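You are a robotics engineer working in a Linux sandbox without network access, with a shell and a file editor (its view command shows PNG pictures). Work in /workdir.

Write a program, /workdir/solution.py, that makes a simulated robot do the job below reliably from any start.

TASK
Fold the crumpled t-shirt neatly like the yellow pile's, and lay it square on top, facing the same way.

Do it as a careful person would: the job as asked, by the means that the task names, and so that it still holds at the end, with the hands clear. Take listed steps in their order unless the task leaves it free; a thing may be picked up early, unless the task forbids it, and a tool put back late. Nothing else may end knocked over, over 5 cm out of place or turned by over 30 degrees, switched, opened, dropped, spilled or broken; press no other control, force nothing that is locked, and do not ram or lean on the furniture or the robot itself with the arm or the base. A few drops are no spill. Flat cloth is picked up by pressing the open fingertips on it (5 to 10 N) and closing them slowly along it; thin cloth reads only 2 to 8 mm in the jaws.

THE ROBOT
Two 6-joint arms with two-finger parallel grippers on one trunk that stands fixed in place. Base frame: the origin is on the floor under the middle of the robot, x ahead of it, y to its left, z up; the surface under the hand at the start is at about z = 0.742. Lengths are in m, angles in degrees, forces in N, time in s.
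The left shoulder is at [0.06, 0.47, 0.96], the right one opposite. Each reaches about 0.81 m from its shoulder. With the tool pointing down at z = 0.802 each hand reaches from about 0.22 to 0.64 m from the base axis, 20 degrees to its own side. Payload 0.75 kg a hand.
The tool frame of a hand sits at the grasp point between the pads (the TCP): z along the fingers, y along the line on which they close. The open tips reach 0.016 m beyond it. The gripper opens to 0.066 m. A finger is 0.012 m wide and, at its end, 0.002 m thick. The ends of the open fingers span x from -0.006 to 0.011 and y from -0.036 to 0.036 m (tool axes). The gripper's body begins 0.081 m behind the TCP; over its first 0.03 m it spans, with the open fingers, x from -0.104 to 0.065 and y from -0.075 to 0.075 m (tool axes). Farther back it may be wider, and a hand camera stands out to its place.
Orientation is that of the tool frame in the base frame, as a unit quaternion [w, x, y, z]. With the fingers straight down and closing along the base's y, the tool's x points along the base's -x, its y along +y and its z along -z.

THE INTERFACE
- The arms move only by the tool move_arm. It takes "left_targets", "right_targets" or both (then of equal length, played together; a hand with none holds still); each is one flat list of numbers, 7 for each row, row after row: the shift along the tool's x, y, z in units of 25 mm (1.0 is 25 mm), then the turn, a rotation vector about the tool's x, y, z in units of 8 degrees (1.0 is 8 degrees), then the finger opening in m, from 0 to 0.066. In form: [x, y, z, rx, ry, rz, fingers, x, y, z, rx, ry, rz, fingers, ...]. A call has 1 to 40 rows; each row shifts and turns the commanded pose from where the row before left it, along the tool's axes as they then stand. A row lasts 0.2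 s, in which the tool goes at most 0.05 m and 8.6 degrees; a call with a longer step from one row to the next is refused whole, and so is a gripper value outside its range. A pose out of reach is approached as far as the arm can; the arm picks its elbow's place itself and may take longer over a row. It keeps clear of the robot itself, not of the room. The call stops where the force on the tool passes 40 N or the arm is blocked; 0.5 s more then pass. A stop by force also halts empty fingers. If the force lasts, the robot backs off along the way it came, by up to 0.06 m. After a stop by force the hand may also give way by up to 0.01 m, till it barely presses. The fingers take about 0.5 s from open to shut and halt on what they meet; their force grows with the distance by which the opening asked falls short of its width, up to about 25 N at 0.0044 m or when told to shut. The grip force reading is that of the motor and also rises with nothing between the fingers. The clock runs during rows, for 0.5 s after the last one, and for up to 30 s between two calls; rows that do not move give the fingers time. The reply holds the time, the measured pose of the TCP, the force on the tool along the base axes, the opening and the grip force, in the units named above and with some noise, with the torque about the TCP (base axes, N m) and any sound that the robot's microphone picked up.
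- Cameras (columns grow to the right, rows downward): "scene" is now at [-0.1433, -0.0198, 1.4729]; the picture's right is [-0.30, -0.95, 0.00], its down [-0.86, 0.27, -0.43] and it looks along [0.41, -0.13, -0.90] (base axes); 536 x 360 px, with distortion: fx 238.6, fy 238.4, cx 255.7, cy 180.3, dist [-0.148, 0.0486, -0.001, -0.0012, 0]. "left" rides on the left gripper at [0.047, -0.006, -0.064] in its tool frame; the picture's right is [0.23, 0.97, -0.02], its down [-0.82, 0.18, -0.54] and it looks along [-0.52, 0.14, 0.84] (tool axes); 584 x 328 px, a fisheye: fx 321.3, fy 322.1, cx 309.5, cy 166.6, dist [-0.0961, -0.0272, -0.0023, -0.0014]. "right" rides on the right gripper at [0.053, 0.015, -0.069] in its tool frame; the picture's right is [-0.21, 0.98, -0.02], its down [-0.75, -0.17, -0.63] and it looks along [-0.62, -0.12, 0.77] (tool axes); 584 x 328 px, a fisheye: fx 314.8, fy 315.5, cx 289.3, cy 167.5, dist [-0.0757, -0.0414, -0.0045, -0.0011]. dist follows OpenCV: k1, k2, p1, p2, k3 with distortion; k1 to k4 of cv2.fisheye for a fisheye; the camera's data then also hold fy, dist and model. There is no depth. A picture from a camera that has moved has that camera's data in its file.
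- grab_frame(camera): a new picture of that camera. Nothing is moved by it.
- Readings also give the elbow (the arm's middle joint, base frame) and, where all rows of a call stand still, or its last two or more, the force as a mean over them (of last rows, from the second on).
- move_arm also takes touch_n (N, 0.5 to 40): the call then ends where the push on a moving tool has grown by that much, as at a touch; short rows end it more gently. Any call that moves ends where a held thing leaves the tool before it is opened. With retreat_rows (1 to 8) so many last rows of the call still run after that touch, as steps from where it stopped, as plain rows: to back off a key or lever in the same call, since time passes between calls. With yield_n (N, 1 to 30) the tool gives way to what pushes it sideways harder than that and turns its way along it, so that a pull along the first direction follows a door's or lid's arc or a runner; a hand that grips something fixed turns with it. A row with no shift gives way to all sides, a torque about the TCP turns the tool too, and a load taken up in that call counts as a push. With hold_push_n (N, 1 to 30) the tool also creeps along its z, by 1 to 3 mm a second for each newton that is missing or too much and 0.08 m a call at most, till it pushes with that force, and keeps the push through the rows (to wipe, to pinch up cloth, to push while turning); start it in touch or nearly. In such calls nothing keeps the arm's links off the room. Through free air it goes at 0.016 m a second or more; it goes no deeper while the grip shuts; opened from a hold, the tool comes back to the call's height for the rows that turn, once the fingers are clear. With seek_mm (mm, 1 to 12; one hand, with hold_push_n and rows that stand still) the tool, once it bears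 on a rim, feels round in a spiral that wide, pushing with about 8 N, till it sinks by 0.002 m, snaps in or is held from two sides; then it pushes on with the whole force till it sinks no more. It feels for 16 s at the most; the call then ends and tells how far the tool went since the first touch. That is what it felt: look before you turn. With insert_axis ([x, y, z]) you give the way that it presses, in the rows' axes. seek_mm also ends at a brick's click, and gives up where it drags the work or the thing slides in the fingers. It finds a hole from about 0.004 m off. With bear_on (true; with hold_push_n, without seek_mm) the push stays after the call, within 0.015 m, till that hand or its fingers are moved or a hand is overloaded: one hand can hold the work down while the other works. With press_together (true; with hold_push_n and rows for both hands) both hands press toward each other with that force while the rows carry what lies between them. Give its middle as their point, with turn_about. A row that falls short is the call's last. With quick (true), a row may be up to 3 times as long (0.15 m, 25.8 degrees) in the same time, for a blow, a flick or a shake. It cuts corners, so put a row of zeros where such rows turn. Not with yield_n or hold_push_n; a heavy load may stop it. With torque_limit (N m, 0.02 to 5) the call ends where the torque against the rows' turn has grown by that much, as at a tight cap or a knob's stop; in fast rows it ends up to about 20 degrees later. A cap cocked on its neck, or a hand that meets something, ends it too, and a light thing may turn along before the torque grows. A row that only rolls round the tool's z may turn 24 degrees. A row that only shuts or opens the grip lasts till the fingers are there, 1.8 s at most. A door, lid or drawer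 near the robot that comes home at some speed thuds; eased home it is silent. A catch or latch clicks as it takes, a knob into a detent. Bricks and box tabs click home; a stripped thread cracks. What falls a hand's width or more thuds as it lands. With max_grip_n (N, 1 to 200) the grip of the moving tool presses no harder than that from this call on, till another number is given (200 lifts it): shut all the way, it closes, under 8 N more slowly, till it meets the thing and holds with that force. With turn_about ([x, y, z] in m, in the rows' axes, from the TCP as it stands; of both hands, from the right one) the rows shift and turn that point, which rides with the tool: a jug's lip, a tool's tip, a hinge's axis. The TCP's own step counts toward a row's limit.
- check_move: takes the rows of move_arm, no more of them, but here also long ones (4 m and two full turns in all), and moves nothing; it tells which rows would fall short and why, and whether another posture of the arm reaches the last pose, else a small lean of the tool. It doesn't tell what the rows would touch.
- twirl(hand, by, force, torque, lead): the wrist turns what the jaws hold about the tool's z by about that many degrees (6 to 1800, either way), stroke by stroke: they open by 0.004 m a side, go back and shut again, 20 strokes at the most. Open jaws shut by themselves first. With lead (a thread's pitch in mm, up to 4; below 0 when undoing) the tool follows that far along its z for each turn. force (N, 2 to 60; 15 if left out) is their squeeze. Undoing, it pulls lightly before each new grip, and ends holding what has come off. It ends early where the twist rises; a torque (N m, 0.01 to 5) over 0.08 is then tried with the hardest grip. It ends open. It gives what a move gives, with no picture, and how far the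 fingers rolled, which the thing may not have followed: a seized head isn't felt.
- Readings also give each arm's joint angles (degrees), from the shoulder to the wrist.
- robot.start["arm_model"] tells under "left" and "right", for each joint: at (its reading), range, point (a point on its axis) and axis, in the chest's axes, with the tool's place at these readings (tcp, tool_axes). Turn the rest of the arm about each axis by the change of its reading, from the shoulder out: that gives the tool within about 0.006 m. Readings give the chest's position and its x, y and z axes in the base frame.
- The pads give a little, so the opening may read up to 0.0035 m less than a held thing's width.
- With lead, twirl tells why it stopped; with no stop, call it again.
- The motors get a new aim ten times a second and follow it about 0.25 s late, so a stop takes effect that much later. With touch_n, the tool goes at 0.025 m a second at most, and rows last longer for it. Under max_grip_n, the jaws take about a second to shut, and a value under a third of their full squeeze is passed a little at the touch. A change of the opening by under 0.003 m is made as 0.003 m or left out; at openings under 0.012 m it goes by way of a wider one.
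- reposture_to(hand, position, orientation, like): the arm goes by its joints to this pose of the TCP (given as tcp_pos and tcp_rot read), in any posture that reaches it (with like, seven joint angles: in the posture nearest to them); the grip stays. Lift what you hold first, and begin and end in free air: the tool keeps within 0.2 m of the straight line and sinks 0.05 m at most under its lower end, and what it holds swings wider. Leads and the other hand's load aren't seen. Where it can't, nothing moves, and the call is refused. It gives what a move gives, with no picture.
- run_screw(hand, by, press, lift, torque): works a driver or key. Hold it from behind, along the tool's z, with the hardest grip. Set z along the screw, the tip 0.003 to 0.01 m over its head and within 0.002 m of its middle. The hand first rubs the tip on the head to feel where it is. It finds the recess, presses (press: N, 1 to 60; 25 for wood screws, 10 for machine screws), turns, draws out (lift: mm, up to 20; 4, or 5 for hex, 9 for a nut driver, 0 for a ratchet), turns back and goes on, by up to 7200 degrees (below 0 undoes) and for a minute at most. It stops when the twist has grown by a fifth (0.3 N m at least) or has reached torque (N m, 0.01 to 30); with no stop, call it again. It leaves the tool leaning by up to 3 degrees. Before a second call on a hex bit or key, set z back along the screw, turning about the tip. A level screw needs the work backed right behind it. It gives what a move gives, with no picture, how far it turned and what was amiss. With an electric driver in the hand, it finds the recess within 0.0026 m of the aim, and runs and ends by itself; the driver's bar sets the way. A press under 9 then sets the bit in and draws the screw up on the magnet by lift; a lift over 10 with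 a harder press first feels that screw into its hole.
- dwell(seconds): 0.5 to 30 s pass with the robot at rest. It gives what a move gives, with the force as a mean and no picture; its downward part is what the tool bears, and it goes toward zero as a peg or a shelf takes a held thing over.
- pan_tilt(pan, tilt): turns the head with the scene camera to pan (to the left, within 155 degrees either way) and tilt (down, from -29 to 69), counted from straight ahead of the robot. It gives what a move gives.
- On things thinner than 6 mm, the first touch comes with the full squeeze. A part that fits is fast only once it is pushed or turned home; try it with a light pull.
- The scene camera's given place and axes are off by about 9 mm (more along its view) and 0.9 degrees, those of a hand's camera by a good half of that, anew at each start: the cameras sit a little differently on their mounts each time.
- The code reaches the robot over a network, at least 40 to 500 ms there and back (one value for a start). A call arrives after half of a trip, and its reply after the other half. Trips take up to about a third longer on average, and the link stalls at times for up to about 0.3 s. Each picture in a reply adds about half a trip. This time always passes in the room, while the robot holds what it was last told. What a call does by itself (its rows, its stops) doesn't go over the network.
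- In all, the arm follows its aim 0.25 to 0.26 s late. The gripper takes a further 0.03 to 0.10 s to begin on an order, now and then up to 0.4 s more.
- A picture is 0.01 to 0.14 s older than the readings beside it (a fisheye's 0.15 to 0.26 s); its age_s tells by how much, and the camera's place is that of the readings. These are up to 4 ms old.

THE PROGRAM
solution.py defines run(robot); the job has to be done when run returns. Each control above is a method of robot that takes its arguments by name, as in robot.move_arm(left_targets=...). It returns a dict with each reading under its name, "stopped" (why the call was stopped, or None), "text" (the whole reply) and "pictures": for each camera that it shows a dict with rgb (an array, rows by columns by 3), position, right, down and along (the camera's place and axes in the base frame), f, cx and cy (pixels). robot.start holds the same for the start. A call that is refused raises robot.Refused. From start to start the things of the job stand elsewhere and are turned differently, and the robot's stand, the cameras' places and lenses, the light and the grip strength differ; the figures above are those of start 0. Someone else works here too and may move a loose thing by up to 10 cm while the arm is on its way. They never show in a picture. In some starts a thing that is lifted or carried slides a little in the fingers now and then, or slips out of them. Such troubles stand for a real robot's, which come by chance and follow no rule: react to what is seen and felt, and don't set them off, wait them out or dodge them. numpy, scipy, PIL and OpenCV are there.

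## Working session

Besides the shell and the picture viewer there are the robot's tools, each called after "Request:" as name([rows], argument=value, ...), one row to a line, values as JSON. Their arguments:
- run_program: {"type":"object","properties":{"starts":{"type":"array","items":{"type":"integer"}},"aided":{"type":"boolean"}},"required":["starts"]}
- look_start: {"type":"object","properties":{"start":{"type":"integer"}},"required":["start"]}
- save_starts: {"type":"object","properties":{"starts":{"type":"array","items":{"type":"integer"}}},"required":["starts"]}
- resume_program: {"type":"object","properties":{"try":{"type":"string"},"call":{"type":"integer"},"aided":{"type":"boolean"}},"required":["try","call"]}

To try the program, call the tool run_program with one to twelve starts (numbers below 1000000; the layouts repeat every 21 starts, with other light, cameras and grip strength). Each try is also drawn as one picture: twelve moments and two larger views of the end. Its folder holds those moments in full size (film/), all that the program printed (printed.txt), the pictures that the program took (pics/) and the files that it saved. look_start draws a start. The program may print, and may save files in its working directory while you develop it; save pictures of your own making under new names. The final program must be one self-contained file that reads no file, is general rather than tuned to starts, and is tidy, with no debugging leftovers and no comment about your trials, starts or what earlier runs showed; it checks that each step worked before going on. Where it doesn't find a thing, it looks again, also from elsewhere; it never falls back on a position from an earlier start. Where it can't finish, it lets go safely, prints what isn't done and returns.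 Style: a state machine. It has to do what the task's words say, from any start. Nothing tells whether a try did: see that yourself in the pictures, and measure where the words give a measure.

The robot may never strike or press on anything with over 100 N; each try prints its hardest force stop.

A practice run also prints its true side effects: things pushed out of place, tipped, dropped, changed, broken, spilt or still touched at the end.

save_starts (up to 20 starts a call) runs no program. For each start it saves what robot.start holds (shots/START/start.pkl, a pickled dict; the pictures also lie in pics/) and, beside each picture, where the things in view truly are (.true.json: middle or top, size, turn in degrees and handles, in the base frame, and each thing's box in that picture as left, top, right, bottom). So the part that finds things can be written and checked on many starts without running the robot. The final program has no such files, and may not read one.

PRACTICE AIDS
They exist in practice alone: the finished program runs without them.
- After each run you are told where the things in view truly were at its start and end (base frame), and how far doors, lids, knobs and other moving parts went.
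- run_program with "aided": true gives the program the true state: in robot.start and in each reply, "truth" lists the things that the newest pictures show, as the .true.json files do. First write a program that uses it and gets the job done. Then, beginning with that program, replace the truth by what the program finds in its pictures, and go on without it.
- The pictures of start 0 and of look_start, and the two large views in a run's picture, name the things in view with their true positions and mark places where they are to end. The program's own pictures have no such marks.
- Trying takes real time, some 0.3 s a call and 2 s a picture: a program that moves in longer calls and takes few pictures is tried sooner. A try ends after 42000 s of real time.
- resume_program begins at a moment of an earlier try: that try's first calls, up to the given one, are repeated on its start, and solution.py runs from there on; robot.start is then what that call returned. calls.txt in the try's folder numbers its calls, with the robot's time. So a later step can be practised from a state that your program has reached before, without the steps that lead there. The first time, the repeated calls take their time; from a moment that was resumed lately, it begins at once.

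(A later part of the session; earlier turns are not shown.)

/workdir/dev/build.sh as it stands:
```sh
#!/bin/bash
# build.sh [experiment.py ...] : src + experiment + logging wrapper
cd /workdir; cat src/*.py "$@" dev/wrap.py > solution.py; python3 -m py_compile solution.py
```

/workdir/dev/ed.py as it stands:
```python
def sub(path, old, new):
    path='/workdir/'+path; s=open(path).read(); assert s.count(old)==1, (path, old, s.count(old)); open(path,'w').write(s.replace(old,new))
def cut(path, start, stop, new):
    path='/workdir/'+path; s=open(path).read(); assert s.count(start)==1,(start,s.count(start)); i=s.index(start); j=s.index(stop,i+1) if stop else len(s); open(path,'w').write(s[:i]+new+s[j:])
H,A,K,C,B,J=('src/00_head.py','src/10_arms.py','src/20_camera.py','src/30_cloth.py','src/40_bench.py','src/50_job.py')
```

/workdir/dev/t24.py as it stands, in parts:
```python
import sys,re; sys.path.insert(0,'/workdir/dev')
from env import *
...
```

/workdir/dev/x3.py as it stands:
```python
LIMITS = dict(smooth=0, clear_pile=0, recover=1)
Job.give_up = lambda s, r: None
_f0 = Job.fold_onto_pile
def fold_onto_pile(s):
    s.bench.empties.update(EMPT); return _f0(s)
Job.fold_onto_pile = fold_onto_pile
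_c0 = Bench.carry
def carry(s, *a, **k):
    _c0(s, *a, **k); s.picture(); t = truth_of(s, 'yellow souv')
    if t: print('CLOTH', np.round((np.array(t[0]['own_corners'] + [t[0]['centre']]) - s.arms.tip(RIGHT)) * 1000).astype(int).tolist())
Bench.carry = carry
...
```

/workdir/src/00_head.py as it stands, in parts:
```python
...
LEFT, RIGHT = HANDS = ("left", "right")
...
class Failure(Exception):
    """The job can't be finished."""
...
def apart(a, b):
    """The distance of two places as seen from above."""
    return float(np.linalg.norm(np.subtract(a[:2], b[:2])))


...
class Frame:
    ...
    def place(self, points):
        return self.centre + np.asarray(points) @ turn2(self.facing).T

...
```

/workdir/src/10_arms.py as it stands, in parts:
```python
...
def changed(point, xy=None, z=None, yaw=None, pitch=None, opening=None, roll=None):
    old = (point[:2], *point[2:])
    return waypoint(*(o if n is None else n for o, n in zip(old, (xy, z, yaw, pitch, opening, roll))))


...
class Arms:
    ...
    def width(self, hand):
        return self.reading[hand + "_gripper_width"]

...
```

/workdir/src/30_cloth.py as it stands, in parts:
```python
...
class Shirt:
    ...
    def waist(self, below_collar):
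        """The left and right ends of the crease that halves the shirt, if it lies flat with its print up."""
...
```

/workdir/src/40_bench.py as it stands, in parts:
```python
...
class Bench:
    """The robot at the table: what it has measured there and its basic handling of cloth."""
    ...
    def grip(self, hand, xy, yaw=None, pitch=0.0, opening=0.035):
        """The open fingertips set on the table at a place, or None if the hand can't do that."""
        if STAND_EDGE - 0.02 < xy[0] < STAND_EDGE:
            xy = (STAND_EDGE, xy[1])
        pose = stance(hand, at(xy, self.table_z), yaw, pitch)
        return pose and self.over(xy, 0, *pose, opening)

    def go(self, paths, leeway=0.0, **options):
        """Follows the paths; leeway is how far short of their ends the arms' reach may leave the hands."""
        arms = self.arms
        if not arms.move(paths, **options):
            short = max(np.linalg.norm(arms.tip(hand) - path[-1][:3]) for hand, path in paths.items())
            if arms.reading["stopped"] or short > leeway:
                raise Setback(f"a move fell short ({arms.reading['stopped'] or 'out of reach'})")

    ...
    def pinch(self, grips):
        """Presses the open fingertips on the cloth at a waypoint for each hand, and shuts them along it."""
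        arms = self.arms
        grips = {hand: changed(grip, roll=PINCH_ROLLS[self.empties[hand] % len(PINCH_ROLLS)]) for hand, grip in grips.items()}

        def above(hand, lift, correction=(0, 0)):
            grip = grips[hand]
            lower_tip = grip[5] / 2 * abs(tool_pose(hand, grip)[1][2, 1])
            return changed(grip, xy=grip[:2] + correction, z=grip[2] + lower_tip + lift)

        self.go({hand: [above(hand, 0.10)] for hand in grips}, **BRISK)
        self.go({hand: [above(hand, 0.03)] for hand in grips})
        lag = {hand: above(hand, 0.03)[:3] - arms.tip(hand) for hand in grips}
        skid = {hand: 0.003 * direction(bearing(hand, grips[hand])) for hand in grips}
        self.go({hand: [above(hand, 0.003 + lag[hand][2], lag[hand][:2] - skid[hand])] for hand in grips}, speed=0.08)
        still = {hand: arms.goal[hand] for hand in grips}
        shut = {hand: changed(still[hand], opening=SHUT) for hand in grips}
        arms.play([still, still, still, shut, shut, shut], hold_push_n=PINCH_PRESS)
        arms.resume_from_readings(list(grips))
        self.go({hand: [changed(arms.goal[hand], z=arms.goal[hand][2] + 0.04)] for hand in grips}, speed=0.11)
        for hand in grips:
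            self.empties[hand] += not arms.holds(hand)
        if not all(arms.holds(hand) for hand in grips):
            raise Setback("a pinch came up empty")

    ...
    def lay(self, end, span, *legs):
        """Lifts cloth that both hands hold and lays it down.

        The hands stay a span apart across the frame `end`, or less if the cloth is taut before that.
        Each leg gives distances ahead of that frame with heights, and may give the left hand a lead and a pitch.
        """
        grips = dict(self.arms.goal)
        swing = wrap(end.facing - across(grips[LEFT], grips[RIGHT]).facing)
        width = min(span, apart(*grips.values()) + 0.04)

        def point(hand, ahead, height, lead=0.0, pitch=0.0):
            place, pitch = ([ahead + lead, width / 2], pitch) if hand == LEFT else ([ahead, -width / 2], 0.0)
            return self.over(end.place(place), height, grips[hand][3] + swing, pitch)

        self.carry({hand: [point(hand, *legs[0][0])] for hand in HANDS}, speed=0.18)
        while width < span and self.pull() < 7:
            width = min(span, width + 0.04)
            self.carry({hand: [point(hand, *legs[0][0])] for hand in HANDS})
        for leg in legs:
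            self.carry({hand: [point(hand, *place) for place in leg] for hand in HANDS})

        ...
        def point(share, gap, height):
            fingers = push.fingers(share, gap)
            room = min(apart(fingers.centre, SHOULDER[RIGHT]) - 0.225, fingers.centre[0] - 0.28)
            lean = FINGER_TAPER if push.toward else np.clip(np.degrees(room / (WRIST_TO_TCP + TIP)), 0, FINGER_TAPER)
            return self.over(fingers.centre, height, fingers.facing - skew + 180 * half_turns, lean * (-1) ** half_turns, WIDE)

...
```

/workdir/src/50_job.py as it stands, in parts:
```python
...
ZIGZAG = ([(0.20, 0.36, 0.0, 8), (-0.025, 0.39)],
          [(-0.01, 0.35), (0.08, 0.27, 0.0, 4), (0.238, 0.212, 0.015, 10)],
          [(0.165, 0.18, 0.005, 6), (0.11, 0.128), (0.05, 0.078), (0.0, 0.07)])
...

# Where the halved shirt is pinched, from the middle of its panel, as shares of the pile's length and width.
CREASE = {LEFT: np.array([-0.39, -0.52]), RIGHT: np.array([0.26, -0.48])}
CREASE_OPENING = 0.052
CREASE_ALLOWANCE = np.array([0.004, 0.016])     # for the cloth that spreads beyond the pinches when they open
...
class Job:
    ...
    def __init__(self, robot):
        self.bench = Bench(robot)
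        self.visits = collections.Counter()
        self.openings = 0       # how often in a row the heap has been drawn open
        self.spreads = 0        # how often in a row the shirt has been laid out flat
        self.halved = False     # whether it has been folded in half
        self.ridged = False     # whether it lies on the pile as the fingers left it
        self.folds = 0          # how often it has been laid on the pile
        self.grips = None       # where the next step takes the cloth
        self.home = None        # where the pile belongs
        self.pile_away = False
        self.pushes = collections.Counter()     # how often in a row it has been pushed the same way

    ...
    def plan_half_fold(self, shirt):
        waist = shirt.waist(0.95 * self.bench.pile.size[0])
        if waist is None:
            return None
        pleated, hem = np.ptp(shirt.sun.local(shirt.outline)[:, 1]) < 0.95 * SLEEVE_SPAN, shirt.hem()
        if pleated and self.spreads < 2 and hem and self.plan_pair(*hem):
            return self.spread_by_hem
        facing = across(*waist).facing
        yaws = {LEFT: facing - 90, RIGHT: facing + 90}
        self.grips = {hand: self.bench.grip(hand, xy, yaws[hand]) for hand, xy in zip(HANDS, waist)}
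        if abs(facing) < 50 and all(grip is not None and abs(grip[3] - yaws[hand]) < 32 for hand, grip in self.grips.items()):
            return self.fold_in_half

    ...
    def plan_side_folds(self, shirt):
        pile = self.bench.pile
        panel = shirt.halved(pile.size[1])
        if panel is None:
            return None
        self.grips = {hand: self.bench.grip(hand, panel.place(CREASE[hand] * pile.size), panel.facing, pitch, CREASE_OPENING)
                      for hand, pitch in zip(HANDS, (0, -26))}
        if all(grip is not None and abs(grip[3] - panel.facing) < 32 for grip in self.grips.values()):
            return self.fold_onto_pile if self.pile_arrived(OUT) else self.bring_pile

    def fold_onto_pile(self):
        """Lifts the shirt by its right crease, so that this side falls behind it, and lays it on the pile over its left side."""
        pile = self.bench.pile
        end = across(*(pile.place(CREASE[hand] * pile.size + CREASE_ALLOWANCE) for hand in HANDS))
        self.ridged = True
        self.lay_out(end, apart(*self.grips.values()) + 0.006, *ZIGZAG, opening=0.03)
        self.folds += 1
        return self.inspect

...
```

```bash
cd /workdir && python3 - <<'EOF'
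import sys; sys.path.insert(0,'/workdir/dev')
from ed import *
sub(B,"z=arms.goal[hand][2] + 0.025)] for hand in grips}, speed=0.07)","z=arms.goal[hand][2] + 0.04)] for hand in grips}, speed=0.11)")
sub(B,"[changed(grip, z=grip[2] + 0.02), point(hand, *legs[0][0])] for hand, grip in grips.items()}","[point(hand, *legs[0][0])] for hand in HANDS}")
EOF
cat >> dev/x3.py <<'EOF'
_p0 = Bench.pinch
def pinch(s, grips):
    _p0(s, grips)
    for k in range(globals().get('AGAIN', 0)):
        if s.arms.width(RIGHT) < 0.005:
            g = s.arms.goal[RIGHT]; s.go({RIGHT: [changed(g, z=g[2] - 0.02), changed(g, z=g[2] - 0.02, opening=0.03)]})
            _p0(s, {RIGHT: changed(grips[RIGHT], opening=0.066)})
    if s.arms.width(RIGHT) < 0.005: raise Failure('thin')
Bench.pinch = pinch
EOF
echo "PINCH_PRESS=7; EMPT={LEFT:1}; CREASE[RIGHT][0]=0.16; AGAIN=1" > dev/var.py; dev/build.sh dev/state.py dev/x3.py dev/var.py
cat > dev/last.sh <<'EOF'
cd /workdir; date; d=$(ls -d runs/* | tail -1); echo $d; cut -c1-150 $d/log.txt | grep -A5 hold_push | grep -v "^  #"; grep -vE "^(  |STATE)" $d/log.txt
EOF
chmod +x dev/last.sh
```

```text
(no output)
```

Request:
resume_program(try="039_start2", call=79, aided=true)

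```text
start 2: the program ran to its end; ended at 174 s after 17 calls; force stops 0; side effects: gr tees was pushed out of place; gr tee is still touched; picture: runs/044_start2/film.png
truly, at the start (base frame, m): yellow souvenir t-shirt middle [0.459, -0.115, 0.768], its own corners (two of the hem, then the upper outer ends) [[0.394, -0.113, 0.741], [0.443, -0.19, 0.741], [0.479, -0.209, 0.741], [0.396, -0.045, 0.741]], the middle of its top edge [0.561, -0.11, 0.741], 20% lying open; folded yellow t-shirt middle [0.445, -0.505, 0.771], turned -88.0 degrees; folded yellow t-shirt middle [0.458, -0.496, 0.75], turned -90.0 degrees
truly, at the end (base frame, m): yellow souvenir t-shirt middle [0.387, -0.085, 0.889], its own corners (two of the hem, then the upper outer ends) [[0.452, -0.173, 0.801], [0.464, -0.099, 0.948], [0.424, -0.111, 0.868], [0.417, -0.196, 0.784]], the middle of its top edge [0.496, -0.088, 0.941], 16% lying open; folded yellow t-shirt middle [0.386, -0.14, 0.771], turned -104.0 degrees; folded yellow t-shirt middle [0.392, -0.153, 0.75], turned -105.0 degrees
```

```bash
cd /workdir && dev/last.sh
```

```text
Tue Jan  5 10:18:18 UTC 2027
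runs/044_start2
       l goal [  0.325   0.181   0.745 -68.839   0.   ] err [ 3.  3. -1.] F [0.3, 1.0, 7.3] M [-0.02, -0.0, -0.03] w 0.0069 9.4 J [43, 31, 0, 109, 6, 
       r goal [  0.381   0.067   0.747 -68.839 -26.   ] err [-1.  6. -6.] F [0.7, 0.8, 8.8] M [0.03, 0.05, 0.02] w 0.0049 33.5 J [52, 62, 0, 51, 28, 5
       l goal [  0.328   0.184   0.784 -68.839   0.   ] err [ -7.   3. -13.] F [0.7, -1.5, -1.6] M [-0.01, -0.07, -0.0] w 0.0066 8.9 J [43, 27, 0, 108
       r goal [  0.38    0.073   0.781 -68.839 -26.   ] err [-11.  -6. -26.] F [-1.6, 2.0, -1.2] M [-0.02, 0.05, 0.0] w 0.0048 32.7 J [52, 61, 0, 50, 
--
       r goal [  0.381   0.068   0.748 -68.839 -26.   ] err [-2.  3. -6.] F [-1.6, -2.4, 7.7] M [0.04, 0.06, -0.02] w 0.0073 27.8 J [52, 62, 0, 50, 27
       r goal [  0.379   0.072   0.782 -68.839 -26.   ] err [ -4.  -6. -27.] F [1.7, 4.6, -1.9] M [-0.07, 0.01, -0.06] w 0.0072 27.7 J [52, 61, 0, 50,
       l goal [  0.32    0.006   1.1   -13.633   8.   ] err [  3.  -3. -20.] F [0.7, 0.9, -1.9] M [-0.04, 0.0, 0.06] w 0.0065 7.7 J [62, 32, 0, 37, -6
HALVED 0.58 (array([0.449, 0.135]), -68.8, array([0.231, 0.186]), array([0.003, 0.   ]))
CLOTH [[30, -48, -203], [29, -26, -25], [-20, -36, -104], [-2, 13, -281], [-48, -2, -83]]
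CLOTH [[24, -39, -206], [22, -25, -27], [-36, -43, -95], [-14, 6, -286], [-55, -4, -82]]
fold_onto_pile: a move fell short (out of reach)
```

```bash
cd /workdir && tail -12 runs/044_start2/log.txt | cut -c1-330; python3 - <<'EOF'
import sys; sys.path.insert(0,'/workdir/dev')
from ed import *
cut(J,"# Where the halved shirt is pinched","CREASE_OPENING = ",'''# Where the halved shirt is pinched, from its panel's right corner at the waist (toward the collar, to its left).
CREASE = {LEFT: np.array([0.018, -0.004]), RIGHT: np.array([0.162, 0.004])}
''')
sub(J,'''        self.grips = {hand: self.bench.grip(hand, panel.place(CREASE[hand] * pile.size), panel.facing, pitch, CREASE_OPENING)
''','''        self.crease = {hand: CREASE[hand] - panel.size / 2 for hand in HANDS}
        self.grips = {hand: self.bench.grip(hand, panel.place(self.crease[hand]), panel.facing, pitch, CREASE_OPENING)
''')
sub(J,"pile.place(CREASE[hand] * pile.size + CREASE_ALLOWANCE)","pile.place(self.crease[hand] + CREASE_ALLOWANCE)")
sub(J,"apart(*self.grips.values()) + 0.006, *ZIGZAG","apart(*self.grips.values()) + 0.008, *ZIGZAG")
sub(J,"        self.home = None  ","        self.crease = None      # where that is on the halved shirt, from its middle\n        self.home = None  ")
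sub(J,"shirt.waist(0.95 *","shirt.waist(0.97 *")
EOF
sed -i 's/if s.arms.width(RIGHT) < 0.005: raise/if s.arms.width(RIGHT) < 0.003: raise/; s/if s.arms.width(RIGHT) < 0.005:$/if s.arms.width(RIGHT) < 0.0043:/' dev/x3.py
echo "PINCH_PRESS=7; EMPT={LEFT:1}; AGAIN=1" > dev/var.py; dev/build.sh dev/state.py dev/x3.py dev/var.py
```

```text
  picture 2 call #93 lay/carry
CLOTH [[30, -48, -203], [29, -26, -25], [-20, -36, -104], [-2, 13, -281], [-48, -2, -83]]
  #94 t=170.9 w=336 rows=8  
       l goal [  0.28   -0.215   1.13  -13.633   0.   ] err [  5.  -0. -16.] F [0.2, 1.3, 0.3] M [-0.05, 0.03, 0.02] w 0.0065 8.2 J [70, 39, 0, 39, 2, 41, 56]
       r goal [  0.408  -0.238   1.13  -13.633   0.   ] err [ -0.   6. -12.] F [0.9, 2.0, 1.8] M [-0.04, 0.01, 0.09] w 0.0069 26.9 J [34, 17, 0, 54, 0, 112, 48]
  picture 3 call #95 lay/carry
CLOTH [[24, -39, -206], [22, -25, -27], [-36, -43, -95], [-14, 6, -286], [-55, -4, -82]]
  #96 t=173.7 w=371 rows=12  ['right hand out of reach, approached as far as the arm can: row 9 (row 9: the arm would meet the other arm; short by 0.02 m and 3.0 degrees)']
       l goal [  0.33    0.058   0.952 -13.633  10.   ] err [-15. -86.   6.] F [2.9, -4.9, 1.3] M [0.03, -0.03, -0.01] w 0.0064 7.8 J [64, 43, 0, 41, -5, 94, 49]
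       r goal [  0.455   0.02    0.952 -13.633   0.   ] err [-16. -90.  22.] F [-0.4, -1.0, -0.2] M [-0.07, 0.02, -0.01] w 0.0069 26.9 J [47, 42, 0, 40, 0, 97, 60]
fold_onto_pile: a move fell short (out of reach)
STATE recover call 96 wall 371
```

Request:
resume_program(try="039_start2", call=79, aided=true)

```text
start 2: the program ran to its end; ended at 183 s after 23 calls; force stops 0; side effects: gr tees was pushed out of place; picture: runs/045_start2/film.png
truly, at the start (base frame, m): yellow souvenir t-shirt middle [0.459, -0.115, 0.768], its own corners (two of the hem, then the upper outer ends) [[0.394, -0.113, 0.741], [0.443, -0.19, 0.741], [0.479, -0.209, 0.741], [0.396, -0.045, 0.741]], the middle of its top edge [0.561, -0.11, 0.741], 20% lying open; folded yellow t-shirt middle [0.445, -0.505, 0.771], turned -88.0 degrees; folded yellow t-shirt middle [0.458, -0.496, 0.75], turned -90.0 degrees
truly, at the end (base frame, m): yellow souvenir t-shirt middle [0.371, -0.143, 0.794], its own corners (two of the hem, then the upper outer ends) [[0.48, -0.091, 0.784], [0.439, -0.177, 0.787], [0.416, -0.119, 0.79], [0.426, -0.152, 0.782]], the middle of its top edge [0.471, -0.199, 0.783], 30% lying open
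```

```bash
cd /workdir && dev/last.sh
```

```text
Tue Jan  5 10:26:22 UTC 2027
runs/045_start2
       l goal [  0.321   0.19    0.745 -68.839   0.   ] err [3. 2. 0.] F [0.7, 0.3, 7.7] M [-0.02, -0.01, -0.03] w 0.0072 7.3 J [42, 30, 0, 111, 7, 42
       r goal [  0.385   0.058   0.747 -68.839 -26.   ] err [-1.  5. -7.] F [-0.9, -2.0, 8.6] M [0.02, 0.04, -0.01] w 0.0042 33.1 J [51, 61, 0, 53, 28
       l goal [  0.324   0.192   0.785 -68.839   0.   ] err [ -7.   4. -11.] F [0.0, -0.9, -1.4] M [0.01, -0.04, -0.01] w 0.0068 5.8 J [43, 26, 0, 110
       r goal [  0.384   0.063   0.781 -68.839 -26.   ] err [ -9.  -6. -29.] F [-0.8, 1.4, -1.5] M [-0.02, -0.01, -0.02] w 0.0042 33.0 J [52, 59, 0, 5
--
       r goal [  0.385   0.058   0.749 -68.839 -26.   ] err [-3.  4. -7.] F [-0.4, -1.3, 8.5] M [0.08, 0.02, 0.01] w 0.0072 27.6 J [51, 61, 0, 53, 27,
       r goal [  0.383   0.062   0.782 -68.839 -26.   ] err [ -5.  -6. -27.] F [2.0, 3.7, -1.8] M [-0.08, -0.02, -0.02] w 0.007 26.4 J [51, 59, 0, 53,
       l goal [  0.31    0.008   1.1   -13.68    8.   ] err [  2.   1. -14.] F [-0.8, 3.3, -1.4] M [0.02, 0.03, 0.05] w 0.0065 5.6 J [62, 31, 0, 38, -
HALVED 0.58 (array([0.449, 0.135]), -68.8, array([0.231, 0.186]), array([0.003, 0.   ]))
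CLOTH [[15, -62, -185], [12, -24, -49], [-41, -36, -102], [-27, 3, -280], [-61, -3, -81]]
CLOTH [[15, -58, -189], [3, -21, -49], [-52, -32, -98], [-32, -10, -286], [-68, -4, -83]]
CLOTH [[27, -98, -138], [14, -23, -53], [-31, -35, -113], [-41, -169, -150], [-61, -23, -77]]
CLOTH [[62, 122, -14], [21, 36, -12], [-2, 94, -8], [8, 61, -17], [-47, 71, -3]]
DISORDER 0.91 (array([-0.007, -0.023]), 4) (np.float64(0.042), [[-116, -111], [91, -111], [83, 93], [-102, 77]])
```

```bash
cd /workdir && wc -l src/*.py && cat src/00_head.py src/10_arms.py
```

```text
   79 src/00_head.py
  181 src/10_arms.py
   72 src/20_camera.py
  256 src/30_cloth.py
   52 src/35_push.py
  235 src/40_bench.py
  340 src/50_job.py
 1215 total
"""Spread out a crumpled t-shirt, fold it and lay it square on the pile of folded ones."""
import collections
import contextlib
import itertools

import cv2
import numpy as np
from scipy import ndimage
from scipy.optimize import least_squares
from scipy.spatial.transform import Rotation

LEFT, RIGHT = HANDS = ("left", "right")
OTHER = {LEFT: RIGHT, RIGHT: LEFT}
UP = np.array([0.0, 0.0, 1.0])


class Setback(Exception):
    """A step did not work: the job goes on from a fresh look at the table."""


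class Lost(Setback):
    """Something is not seen: the job goes on with a look from elsewhere."""


class Failure(Exception):
    """The job can't be finished."""


def unit(v):
    return np.asarray(v, float) / (np.linalg.norm(v) + 1e-12)


def apart(a, b):
    """The distance of two places as seen from above."""
    return float(np.linalg.norm(np.subtract(a[:2], b[:2])))


def heading(v):
    return float(np.degrees(np.arctan2(v[1], v[0])))


def direction(angle):
    return np.array([np.cos(np.radians(angle)), np.sin(np.radians(angle))])


def turn2(angle):
    c, s = direction(angle)
    return np.array([[c, -s], [s, c]])


def wrap(angle, period=360.0):
    return (angle + period / 2) % period - period / 2


def at(xy, z):
    return np.array([xy[0], xy[1], z], float)


class Frame:
    """A place on the table with a heading. Its own coordinates are: ahead, to the left."""

    def __init__(self, centre, facing):
        self.centre, self.facing = np.asarray(centre, float), float(facing)

    def place(self, points):
        return self.centre + np.asarray(points) @ turn2(self.facing).T

    def local(self, points):
        return (np.asarray(points) - self.centre) @ turn2(self.facing)

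    def within(self, other, distance, angle):
        return apart(self.centre, other.centre) < distance and abs(wrap(self.facing - other.facing)) < angle


def across(left, right):
    """The frame between two places that has the first one to its left."""
    return Frame((left[:2] + right[:2]) / 2, wrap(heading(left - right) - 90))


# ---------------------------------------------------------------- arms

SHOULDER = {LEFT: np.array([0.06, 0.47, 0.96]), RIGHT: np.array([0.06, -0.47, 0.96])}
UPPER_ARM, FOREARM, WRIST_TO_TCP, TIP = 0.3058, 0.30, 0.20, 0.016
LOWEST_UPPER_ARM = np.radians(11)
TIP_IN_TOOL = np.array([0.002, 0.0, TIP])
STAND_EDGE = 0.245      # the fingertips stay ahead of this x when low, clear of the robot's stand
MAX_PITCH = 44          # leaning farther, the hand's body would touch the table
FINGER_TAPER = 12       # leaning by this much, a finger's flank stands upright
SHUT, WIDE = 0.0, 0.066


def waypoint(xy, z, yaw, pitch, opening, roll=0.0):
    """A place of the fingertips. Yaw heads square to the closing line; they lean that way by pitch, to its left by roll."""
    return np.array([xy[0], xy[1], z, yaw, pitch, opening, roll], float)


def changed(point, xy=None, z=None, yaw=None, pitch=None, opening=None, roll=None):
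    old = (point[:2], *point[2:])
    return waypoint(*(o if n is None else n for o, n in zip(old, (xy, z, yaw, pitch, opening, roll))))


def bearing(hand, xy):
    return heading(np.asarray(xy[:2]) - SHOULDER[hand][:2])


def leaning(toward, angles):
    axis = at(direction(toward - 90), 0)
    return Rotation.from_rotvec(np.multiply.outer(np.radians(angles), axis)).as_matrix()


def tool_axes(yaw, pitch):
    c, s = direction(yaw)
    return leaning(yaw, pitch) @ np.array([[-c, -s, 0], [-s, c, 0], [0, 0, -1]])


def spare_reach(hand, tip, rot):
    wrist = tip - (WRIST_TO_TCP + TIP) * rot[..., 2] - SHOULDER[hand]
    out, up = np.hypot(wrist[..., 0], wrist[..., 1]), wrist[..., 2]
    rise = np.maximum(np.arctan2(up, out), LOWEST_UPPER_ARM)
    beyond_elbow = np.hypot(out - UPPER_ARM * np.cos(rise), up - UPPER_ARM * np.sin(rise))
    return FOREARM - beyond_elbow - 0.014


def tool_pose(hand, point):
    """TCP place and axes for a waypoint; the hand leans outward as far as its reach calls for."""
    tip, (yaw, pitch, _, roll) = point[:3], point[3:]
    rot = leaning(yaw + 90, roll) @ tool_axes(yaw, pitch)
    if spare_reach(hand, tip, rot) < 0:
        out, angles = bearing(hand, tip), np.arange(0.0, 130.0, 2.0)
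        spare = spare_reach(hand, tip, leaning(out, angles) @ rot)
        best = int(spare.argmax()) + 1
        rot = leaning(out, np.interp(0, np.maximum.accumulate(spare[:best]), angles[:best])) @ rot
        tip = tip + at(1.3 * min(spare.max(), 0) * direction(out), 0)
    return tip - rot @ TIP_IN_TOOL, rot


def stance(hand, tip, yaw=None, pitch=0.0):
    """The yaw and pitch nearest to those wished that set both fingertips down at a place, or None."""
    out = bearing(hand, tip)
    wish = out if yaw is None else yaw
    if tip[0] < STAND_EDGE:
        return None
    options = []
    pitches = np.arange(-MAX_PITCH, MAX_PITCH + 1.0, 2.0)
    for y in wish + np.arange(-90.0, 91.0, 5.0):
        fits = pitches[spare_reach(hand, tip, tool_axes(y, pitches)) >= 0]
        clears_stand = tip[0] - 0.075 * abs(direction(y)[1]) > STAND_EDGE - 0.04
        if len(fits) and clears_stand and abs(y - out) < 160:
            p = fits[np.abs(fits - pitch).argmin()]
            options.append(((y - wish) ** 2 + 3 * (p - pitch) ** 2, y, p))
    return min(options)[1:] if options else None


class Arms:
    """Moves the hands along waypoints given in the base frame."""

    def __init__(self, robot):
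        self.robot, self.reading = robot, robot.start
        self.offset = {hand: np.zeros(2) for hand in HANDS}
        self.sent = {hand: self.read_pose(hand) for hand in HANDS}
        self.goal = {}
        for hand in HANDS:
            tip = self.tip(hand)
            self.goal[hand] = waypoint(tip, tip[2], heading(self.sent[hand][1][:, 1]) - 90, 0, min(self.width(hand), WIDE))

    def read_pose(self, hand):
        w, x, y, z = self.reading[hand + "_tcp_rot"]
        return np.array(self.reading[hand + "_tcp_pos"]), Rotation.from_quat([x, y, z, w]).as_matrix()

    def tip(self, hand):
        pos, rot = self.read_pose(hand)
        return pos + rot @ TIP_IN_TOOL + at(self.offset[hand], 0)

    def width(self, hand):
        return self.reading[hand + "_gripper_width"]

    def force(self, hand):
        return np.array(self.reading[hand + "_ft_force"])

    def holds(self, hand):
        return self.goal[hand][5] == SHUT and 0.0007 < self.width(hand) < 0.03

    def move(self, paths, speed=0.22, smooth=False, **options):
        """Plays the hands' paths together. Returns whether they were followed to the end."""
        spin = 22.0 if options.get("quick") else 7.5
        paths = {hand: np.array([self.goal[hand], *path]) for hand, path in paths.items()}
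        count = len(next(iter(paths.values())))
        pieces = [slice(0, count)] if smooth else [slice(i, i + 2) for i in range(count - 1)]
        steps = []
        for piece in pieces:
            steps += self.sampled({hand: path[piece] for hand, path in paths.items()}, 0.2 * speed, spin)
        return self.play(steps, **options)

    @staticmethod
    def sampled(paths, stride, spin):
        """One waypoint a row for each hand, evenly paced."""
        def along(path, t):
            i = min(int(t), len(path) - 2)
            return changed(path[i] + (t - i) * (path[i + 1] - path[i]), opening=path[i + 1][5])

        last = len(next(iter(paths.values()))) - 1
        fine = np.linspace(0, last, max(4 * last, 24) + 1)
        cost = np.full(len(fine) - 1, 1e-6)
        for hand, path in paths.items():
            places, axes = zip(*(tool_pose(hand, along(path, t)) for t in fine))
            rots = Rotation.from_matrix(np.array(axes))
            cost = np.maximum(cost, np.linalg.norm(np.diff(places, axis=0), axis=1) / stride)
            cost = np.maximum(cost, np.degrees((rots[:-1].inv() * rots[1:]).magnitude()) / spin)
        total = np.r_[0, np.cumsum(cost)]
        times = np.interp(np.linspace(0, total[-1], int(np.ceil(total[-1])) + 1)[1:], total, fine)
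        return [{hand: along(path, t) for hand, path in paths.items()} for t in times]

    def play(self, steps, **options):
        """Sends one row for each step, or more where a step is too long for one."""
        scale = 3 if options.get("quick") else 1
        hands = list(steps[0])
        rows = {hand: [] for hand in hands}
        for step in steps:
            moves = {}
            for hand in hands:
                pos, rot = tool_pose(hand, step[hand])
                moves[hand] = (pos - at(self.offset[hand], 0) - self.sent[hand][0],
                               Rotation.from_matrix(self.sent[hand][1].T @ rot).as_rotvec(degrees=True))
            parts = int(max(max(np.linalg.norm(s) / 0.049, np.linalg.norm(t) / 8.4) for s, t in moves.values()) / scale) + 1
            for hand, (shift, turn) in moves.items():
                for _ in range(parts):
                    pos, rot = self.sent[hand]
                    rows[hand].append([*(rot.T @ shift / parts / 0.025), *(turn / parts / 8), step[hand][5]])
                    self.sent[hand] = pos + shift / parts, rot @ Rotation.from_rotvec(turn / parts, degrees=True).as_matrix()
                self.goal[hand] = step[hand]
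        for first in range(0, len(rows[hands[0]]), 40):
            targets = {hand + "_targets": np.ravel(rows[hand][first:first + 40]).tolist() for hand in hands}
            self.send(hands, self.robot.move_arm, **targets, **options)
            if self.reading["stopped"] or any(f"{hand} hand out of reach" in self.reading["text"] for hand in hands):
                self.resume_from_readings(hands)
                return False
        return True

    def reposture(self, hand, point):
        """Takes a hand to a waypoint by its joints, into a posture like the one it started in."""
        pos, rot = tool_pose(hand, point)
        self.send([hand], self.robot.reposture_to, hand=hand, position=pos.tolist(),
                  orientation=np.roll(Rotation.from_matrix(rot).as_quat(), 1).tolist(),
                  like=[float(angle) for angle in self.robot.start[hand + "_joint angles"]])
        self.goal[hand], self.sent[hand] = point, (pos, rot)

    def send(self, hands, control, **arguments):
        try:
            self.reading = control(**arguments)
        except self.robot.Refused as refusal:
            self.resume_from_readings(hands)
            raise Setback(f"a move was refused ({refusal})") from None

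    def resume_from_readings(self, hands):
        for hand in hands:
            self.sent[hand] = self.read_pose(hand)
            tip = self.tip(hand)
            self.goal[hand] = changed(self.goal[hand], xy=tip, z=tip[2])
```

```bash
cd /workdir && cat src/20_camera.py src/30_cloth.py
```

```text
# ---------------------------------------------------------------- camera

def project(cam, points):
    """Pixels of base-frame points in the scene camera."""
    q = (np.asarray(points, float) - cam["position"]) @ np.array([cam["right"], cam["down"], cam["along"]]).T
    k1, k2, p1, p2, k3 = cam["dist"]
    a, b = q[..., 0] / q[..., 2], q[..., 1] / q[..., 2]
    r2 = a * a + b * b
    s = 1 + r2 * (k1 + r2 * (k2 + r2 * k3))
    x = a * s + 2 * p1 * a * b + p2 * (r2 + 2 * a * a)
    y = b * s + p1 * (r2 + 2 * b * b) + 2 * p2 * a * b
    return np.stack([cam["f"] * x + cam["cx"], cam["fy"] * y + cam["cy"]], -1)


def nudged(cam, turn, shift):
    rot = Rotation.from_rotvec(turn).as_matrix()
    return {**cam, "position": cam["position"] + shift, **{k: rot @ cam[k] for k in ("right", "down", "along")}}


def find_fingers(cam, empty_rgb, pos, rot, width):
    """How many pixels the open fingertips lie from where the readings put them, or None."""
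    zoom, half, search = 4, 60, 24
    corner = np.round(project(cam, pos)).astype(int) - half
    centre = tuple(float(v) for v in corner + half - 0.5)
    now, before = (cv2.getRectSubPix(np.ascontiguousarray(rgb), (2 * half, 2 * half), centre).astype(np.float32)
                   for rgb in (cam["rgb"], empty_rgb))
    darker = now.sum(2) < 0.7 * before.sum(2)
    if darker.sum() < 100:
        return None
    span = before - 0.9 * np.median(now[darker], 0)
    cover = np.clip((((before - now) * span).sum(2) / ((span * span).sum(2) + 50) - 0.15) / 0.75, 0, 1)
    cover = cv2.resize(cover.astype(np.float32), None, fx=zoom, fy=zoom)

    def draw(canvas, points):
        uv = (project(cam, pos + points @ rot.T) - corner + 0.5) * zoom - 0.5
        cv2.fillConvexPoly(canvas, cv2.convexHull(np.round(uv * 16).astype(np.int32)), 1, cv2.LINE_8, 4)

    def section(xs, thickness, z, side):
        return np.array([[x, side * (width / 2 + t), z] for x in xs for t in (0, thickness)])

    shape, weight = np.zeros((2,) + cover.shape, np.uint8)
    for side in (1, -1):
        tip, root = section((0.0, 0.005), 0.002, TIP, side), section((-0.014, 0.014), 0.02, -0.03, side)
        draw(shape, np.vstack([tip, root, root - 0.05 * UP]))
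        draw(weight, np.vstack([tip, 0.4 * tip + 0.6 * root]))
    weight = cv2.dilate(weight, disc(14))
    x, y, w, h = cv2.boundingRect(weight)
    shape = cv2.GaussianBlur(shape.astype(np.float32), (0, 0), 0.6 * zoom)[y:y + h, x:x + w]
    weight = weight[y:y + h, x:x + w].astype(np.float32)
    x0, y0 = max(x - search * zoom, 0), max(y - search * zoom, 0)
    window = cover[y0:y + h + search * zoom, x0:x + w + search * zoom]
    misfit, _, best, _ = cv2.minMaxLoc(cv2.matchTemplate(window, shape, cv2.TM_SQDIFF, mask=weight))
    return (np.array(best) + [x0 - x, y0 - y]) / zoom if misfit / weight.sum() < 0.11 else None


def fit_camera(cam, sightings):
    """The camera's true pose and each arm's offset, from sightings (hand, fingertips as read, pixel)."""
    def model(x):
        return nudged(cam, x[:3] * np.radians(0.9), x[3:6] * 0.009), {LEFT: x[6:8] * 0.005, RIGHT: x[8:] * 0.005}

    def misses(x):
        true_cam, offset = model(x)
        return np.array([project(true_cam, tip + at(offset[hand], 0)) - uv for hand, tip, uv in sightings])

    x = least_squares(lambda x: np.r_[misses(x).ravel() / 0.5, x], np.zeros(10), loss="soft_l1", f_scale=2).x
    return *model(x), float(np.median(np.linalg.norm(misses(x), axis=1)))


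def disc(radius):
    return cv2.getStructuringElement(cv2.MORPH_ELLIPSE, (2 * radius + 1, 2 * radius + 1))


# ---------------------------------------------------------------- the table from above

CELL = 0.0025
GRID = np.stack(np.meshgrid(np.arange(0.12, 1.0, CELL), np.arange(-0.82, 0.72, CELL), indexing="ij"), -1)


def cells_to_xy(cells):
    """Base-frame places of OpenCV (column, row) points of a top view."""
    return GRID[0, 0] + np.reshape(cells, (-1, 2))[:, ::-1] * CELL


def filled(polygon):
    cells = np.round((np.asarray(polygon) - GRID[0, 0])[:, ::-1] / CELL).astype(np.int32)
    return cv2.fillPoly(np.zeros(GRID.shape[:2], np.uint8), [cells], 1) > 0


def grown(mask, cells):
    change = cv2.dilate if cells > 0 else cv2.erode
    return change(mask.astype(np.uint8), disc(abs(cells))) > 0


def blobs(mask, least_area):
    """Connected parts, the largest first."""
    labels, count = ndimage.label(mask)
    sizes = np.bincount(labels.ravel(), minlength=count + 1)[1:] * CELL ** 2
    return [labels == i + 1 for i in np.argsort(-sizes) if sizes[i] >= least_area]


def outline_of(mask):
    contours, _ = cv2.findContours(mask.astype(np.uint8), cv2.RETR_EXTERNAL, cv2.CHAIN_APPROX_NONE)
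    return cells_to_xy(max(contours, key=len))


def hull_of(points):
    return cv2.convexHull(np.asarray(points, np.float32))[:, 0].astype(float)


def area_of(mask):
    return mask.sum() * CELL ** 2


class TopView:
    """A scene picture redrawn on a level plane, sorted by colour."""

    def __init__(self, cam, z):
        self.cam, self.z = cam, z
        uv = project(cam, np.dstack([GRID, np.full(GRID.shape[:2], z)])).astype(np.float32)
        self.rgb = cv2.GaussianBlur(cv2.remap(cam["rgb"].astype(np.float32), uv[..., 0], uv[..., 1], cv2.INTER_LINEAR), (0, 0), 0.7)
        r, g, b = np.moveaxis(self.rgb / (self.rgb.sum(2, keepdims=True) + 15), 2, 0)
        mats = blobs(grown(grown((b - r > 0.06) & (self.rgb[..., 2] > 0.7 * np.percentile(self.rgb[..., 2], 60)), -2), 2), 0.03)
        if not mats:
            raise Lost("the table is not in view")
        mat = np.any(mats, axis=0)
        self.table = filled(hull_of(GRID[mat]))
        warm = (r - b > 0.09) & (g - b > 0.055) & grown(self.table, 4)
        if not warm.any():
            raise Lost("no shirt is in view")
        self.red = (r > 1.35 * np.median(r[warm] / g[warm]) * g) & (r - b > 0.09)
        self.yellow = warm & ~self.red
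        dim = self.rgb[..., 0] < 0.72 * np.median(self.rgb[warm][:, 0])
        self.dark = dim & ~warm & ~self.red & (b - g < np.median((b - g)[mat]) - 0.035)

    def cloth(self, leave_out=None):
        """Pieces of yellow cloth with their prints, the largest first."""
        yellow = self.yellow if leave_out is None else self.yellow & ~leave_out
        pieces = []
        for blob in blobs(grown(grown(yellow, -2), 2), 0.006):
            inside = filled(hull_of(outline_of(blob)))
            printed = grown(grown((self.red | self.dark) & inside, -2), 3) & inside
            piece = ndimage.binary_fill_holes(blob | printed | (yellow & grown(blob, 2)))
            pieces.append(blobs(piece, 0)[0])
        return pieces

    def prints(self, cloth):
        """The chest prints on some cloth, each as a frame at its sun, facing the collar, and the mask of its hills."""
        found = []
        for blob in blobs(self.red & cloth, 0.0003):
            sun = np.array(cv2.minEnclosingCircle(GRID[blob].astype(np.float32))[0])
            hills = blobs(self.dark & grown(cloth, -3) & (np.linalg.norm(GRID - sun, axis=2) < 0.1), 0.0012)
            if hills:
                found.append((Frame(sun, heading(sun - GRID[hills[0]].mean(0))), hills[0]))
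        return found

    def seen_at(self, points, z):
        """Where points of height z appear in this view."""
        eye = self.cam["position"]
        return eye[:2] + (np.asarray(points) - eye[:2]) * (eye[2] - self.z) / (eye[2] - z)


# ---------------------------------------------------------------- the pile

# A folded shirt's top in its own frame (toward the collar, to its left), up to scale.
FOLDED_SIZE = np.array([0.231, 0.191])
FOLDED_HALF = [(0.087, 0.0), (0.101, 0.052), (0.091, 0.064), (0.083, 0.089), (-0.105, 0.089), (-0.115, 0.075)]
FOLDED_OUTLINE = np.array(FOLDED_HALF + [(u, -v) for u, v in FOLDED_HALF[:0:-1]])
PRINT_SUN = np.array([-0.009, 0.0])
PRINT_HILLS = np.array([(-0.074, 0.056), (-0.029, 0.028), (-0.029, 0.014), (-0.048, -0.003), (-0.027, -0.02), (-0.074, -0.059)])


def resampled(polygon, spacing):
    closed = np.vstack([polygon, polygon[:1]])
    return np.vstack([np.linspace(a, b, int(np.linalg.norm(b - a) / spacing) + 1, endpoint=False)
                      for a, b in zip(closed, closed[1:])])


def depth_map(mask):
    """A function that tells how far inside the mask points lie (negative: outside)."""
    inner, outer = (cv2.distanceTransform(m.astype(np.uint8), cv2.DIST_L2, 5) for m in (mask, ~mask))
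    depth = np.where(mask, inner - 0.5, 0.5 - outer).astype(float) * CELL
    return lambda points: ndimage.map_coordinates(depth, ((np.atleast_2d(points) - GRID[0, 0]) / CELL).T, order=1, mode="nearest")


class Box(Frame):
    """A rectangle on the table; its size is length, width."""

    def __init__(self, centre, facing, size):
        super().__init__(centre, facing)
        self.size = np.asarray(size, float)
        self.corners = self.place(self.size / 2 * [(1, 1), (-1, 1), (-1, -1), (1, -1)])

    def gap(self, points):
        """How far points lie outside this rectangle."""
        return (np.abs(self.local(points)) - self.size / 2).max(-1)

    def cover(self, view, low, high):
        """The part of a view taken up by this rectangle between two heights."""
        return filled(hull_of(np.vstack([view.seen_at(self.corners, low), view.seen_at(self.corners, high)])))


def find_piles(view):
    """The folded shirts whose print and outline show in a view of their tops' plane, the clearest first."""
    pieces = view.cloth()
    if not pieces:
        return []
    cloth = np.any(pieces, axis=0)
    in_cloth = depth_map(cloth)
    rim, ridge = resampled(FOLDED_OUTLINE, 0.01), resampled(PRINT_HILLS, 0.008)
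    outward = np.array([unit(v) for v in np.roll(rim, -1, 0) - np.roll(rim, 1, 0)]) @ turn2(-90).T
    found = []
    for sun, hills in view.prints(cloth):
        in_hills = depth_map(hills)
        skyline = outward @ turn2(sun.facing).T @ unit(sun.centre - view.cam["position"][:2]) > 0.15

        def misses(x):
            top, scale = Frame(x[:2], np.degrees(x[2])), x[3]
            depth = in_cloth(top.place(scale * rim))
            return np.r_[np.where(skyline, depth, np.minimum(depth, 0)), in_hills(top.place(scale * ridge)),
                         4 * (top.place(scale * PRINT_SUN) - sun.centre)]

        fit = least_squares(misses, [*sun.centre, np.radians(sun.facing), 1.0], loss="cauchy", f_scale=0.003, x_scale=[1, 1, 10, 10])
        misfit = np.minimum(np.abs(fit.fun), 0.01).mean()
        if misfit < 0.003 and 0.85 < fit.x[3] < 1.15:
            found.append((misfit, Box(fit.x[:2], np.degrees(fit.x[2]), fit.x[3] * FOLDED_SIZE)))
    return [pile for _, pile in sorted(found, key=lambda f: f[0])]


# ---------------------------------------------------------------- the loose shirt

# A flat t-shirt, to within some percent.
SHIRT_LENGTH, SHIRT_WIDTH, SLEEVE_SPAN, SHIRT_AREA = 0.41, 0.295, 0.45, 0.128


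class Shirt:
    """The loose shirt as a top view shows it."""

    def __init__(self, view, mask):
        self.view, self.mask = view, mask
        self.outline, self.area, self.depth, self.centre = outline_of(mask), area_of(mask), depth_map(mask), GRID[mask].mean(0)
        self.sun = next((sun for sun, _ in view.prints(mask)), None)
        self.heaped, self.flat = self.area < 0.45 * SHIRT_AREA, self.area > 0.85 * SHIRT_AREA

    def just_inside(self, point, inset=0.018):
        cloth = GRID[self.mask]
        return point + inset * unit(cloth[np.linalg.norm(cloth - point, axis=1) < 0.05].mean(0) - point)

    def far_end(self, origin):
        return self.just_inside(self.outline[np.linalg.norm(self.outline - origin, axis=1).argmax()])

    def tips(self):
        """The outline's corners, the sharpest first."""
        share = cv2.filter2D(self.mask.astype(np.float32), -1, disc(12) / disc(12).sum())
        bluntness = share[tuple(np.round((self.outline - GRID[0, 0]) / CELL).astype(int).T)]
        tips = []
        for point in self.outline[np.argsort(bluntness)]:
            if len(tips) < 7 and all(np.linalg.norm(point - tip) > 0.07 for tip in tips):
                tips.append(point)
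        return tips

    def corners(self):
        return [self.just_inside(tip) for tip in self.tips()[:5]]

    def side_corners(self):
        """The two of the sharpest corners that lie farthest to either side, the left one first."""
        pairs = itertools.combinations(self.corners()[:3], 2)
        pair = max(pairs, key=lambda p: abs(p[0][1] - p[1][1]) + 0.15 * apart(*p))
        return sorted(pair, key=lambda corner: -corner[1])

    def edges(self):
        """Pairs of corners that lie about as far apart as the ends of the hem, or those of a side."""
        return [pair for pair in itertools.permutations(self.corners(), 2) if 0.7 < apart(*pair) / SHIRT_WIDTH < 1.15]

    def hem(self):
        """Places just inside the hem's ends, the left one first as seen toward the collar; None if it doesn't show."""
        def misfit(ends):
            body = across(*ends)
            if self.depth(body.place([0.06, 0]))[0] < 0.03 or body.local(self.outline)[:, 0].max() < 0.58 * SHIRT_LENGTH:
                return np.inf
            sides = np.linspace(ends, ends + 0.1 * direction(body.facing), 8).reshape(-1, 2)
            ragged = np.abs(self.depth(np.vstack([np.linspace(*ends, 16), sides]))).mean()
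            return 2 * ragged + 0.2 * abs(apart(*ends) - SHIRT_WIDTH) + 0.3 * abs(body.local(self.centre)[1])

        ends = min(itertools.permutations(self.tips(), 2), key=misfit, default=None)
        return [self.just_inside(end, 0.027) for end in ends] if ends and misfit(ends) < 0.028 else None

    def flank(self, hem):
        """Places to pinch on the right side: below the sleeve and at the hem."""
        armpit = hem[1] + 0.42 * SHIRT_LENGTH * direction(across(*hem).facing)
        return self.just_inside(self.outline[np.linalg.norm(self.outline - armpit, axis=1).argmin()]), hem[1]

    def waist(self, below_collar):
        """The left and right ends of the crease that halves the shirt, if it lies flat with its print up."""
        if self.sun is None or not self.flat:
            return None
        body = across(*(self.outline[(self.sun.local(self.outline) @ [-1, side]).argmax()] for side in (1, -1)))
        u, v = body.local(GRID[self.mask]).T
        below_sleeves = v[np.abs(u - 0.36 * u.max()) < CELL]
        left, right = below_sleeves.max(), below_sleeves.min()
        if abs(u.max() - SHIRT_LENGTH) > 0.055 or left - right < 0.91 * SHIRT_WIDTH or abs(body.local(self.sun.centre)[1]) > 0.035:
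            return None
        return body.place([(u.max() - below_collar, left - 0.018), (u.max() - below_collar, right + 0.018)])

    def halved(self, width):
        """The middle panel of a given width, if the shirt lies folded in half with its print up."""
        if self.sun is None or not 0.42 < self.area / SHIRT_AREA < 0.72:
            return None
        u, v = self.sun.local(self.outline).T
        waist = (u < -0.07) & (np.abs(v) < 0.11)
        if waist.sum() < 30:
            return None
        body = Frame(self.sun.centre, self.sun.facing - np.degrees(np.arctan(np.polyfit(v[waist], u[waist], 1)[0])))
        u, v = body.local(self.outline).T
        low, high = np.median(u[waist]), u[np.abs(v) < width / 2].max()
        if min(v.max(), -v.min()) < 0.44 * SHIRT_WIDTH or abs(high - low - 0.54 * SHIRT_LENGTH) > 0.03:
            return None
        return Box(body.place([(low + high) / 2, 0]), body.facing, (high - low, width))

    def mark(self):
        """A frame that rides with a folded shirt, at its print's sun and square to its edges; None if that doesn't show."""
        if self.sun is None:
            return None
        rim = resampled(hull_of(self.outline), 0.004)
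        chords = (np.roll(rim, -8, 0) - rim) @ [1, 1j]
        square = np.degrees(np.angle((chords ** 4 / np.abs(chords) ** 2).sum())) / 4
        return Frame(self.sun.centre, self.sun.facing + wrap(square - self.sun.facing, 90))
```

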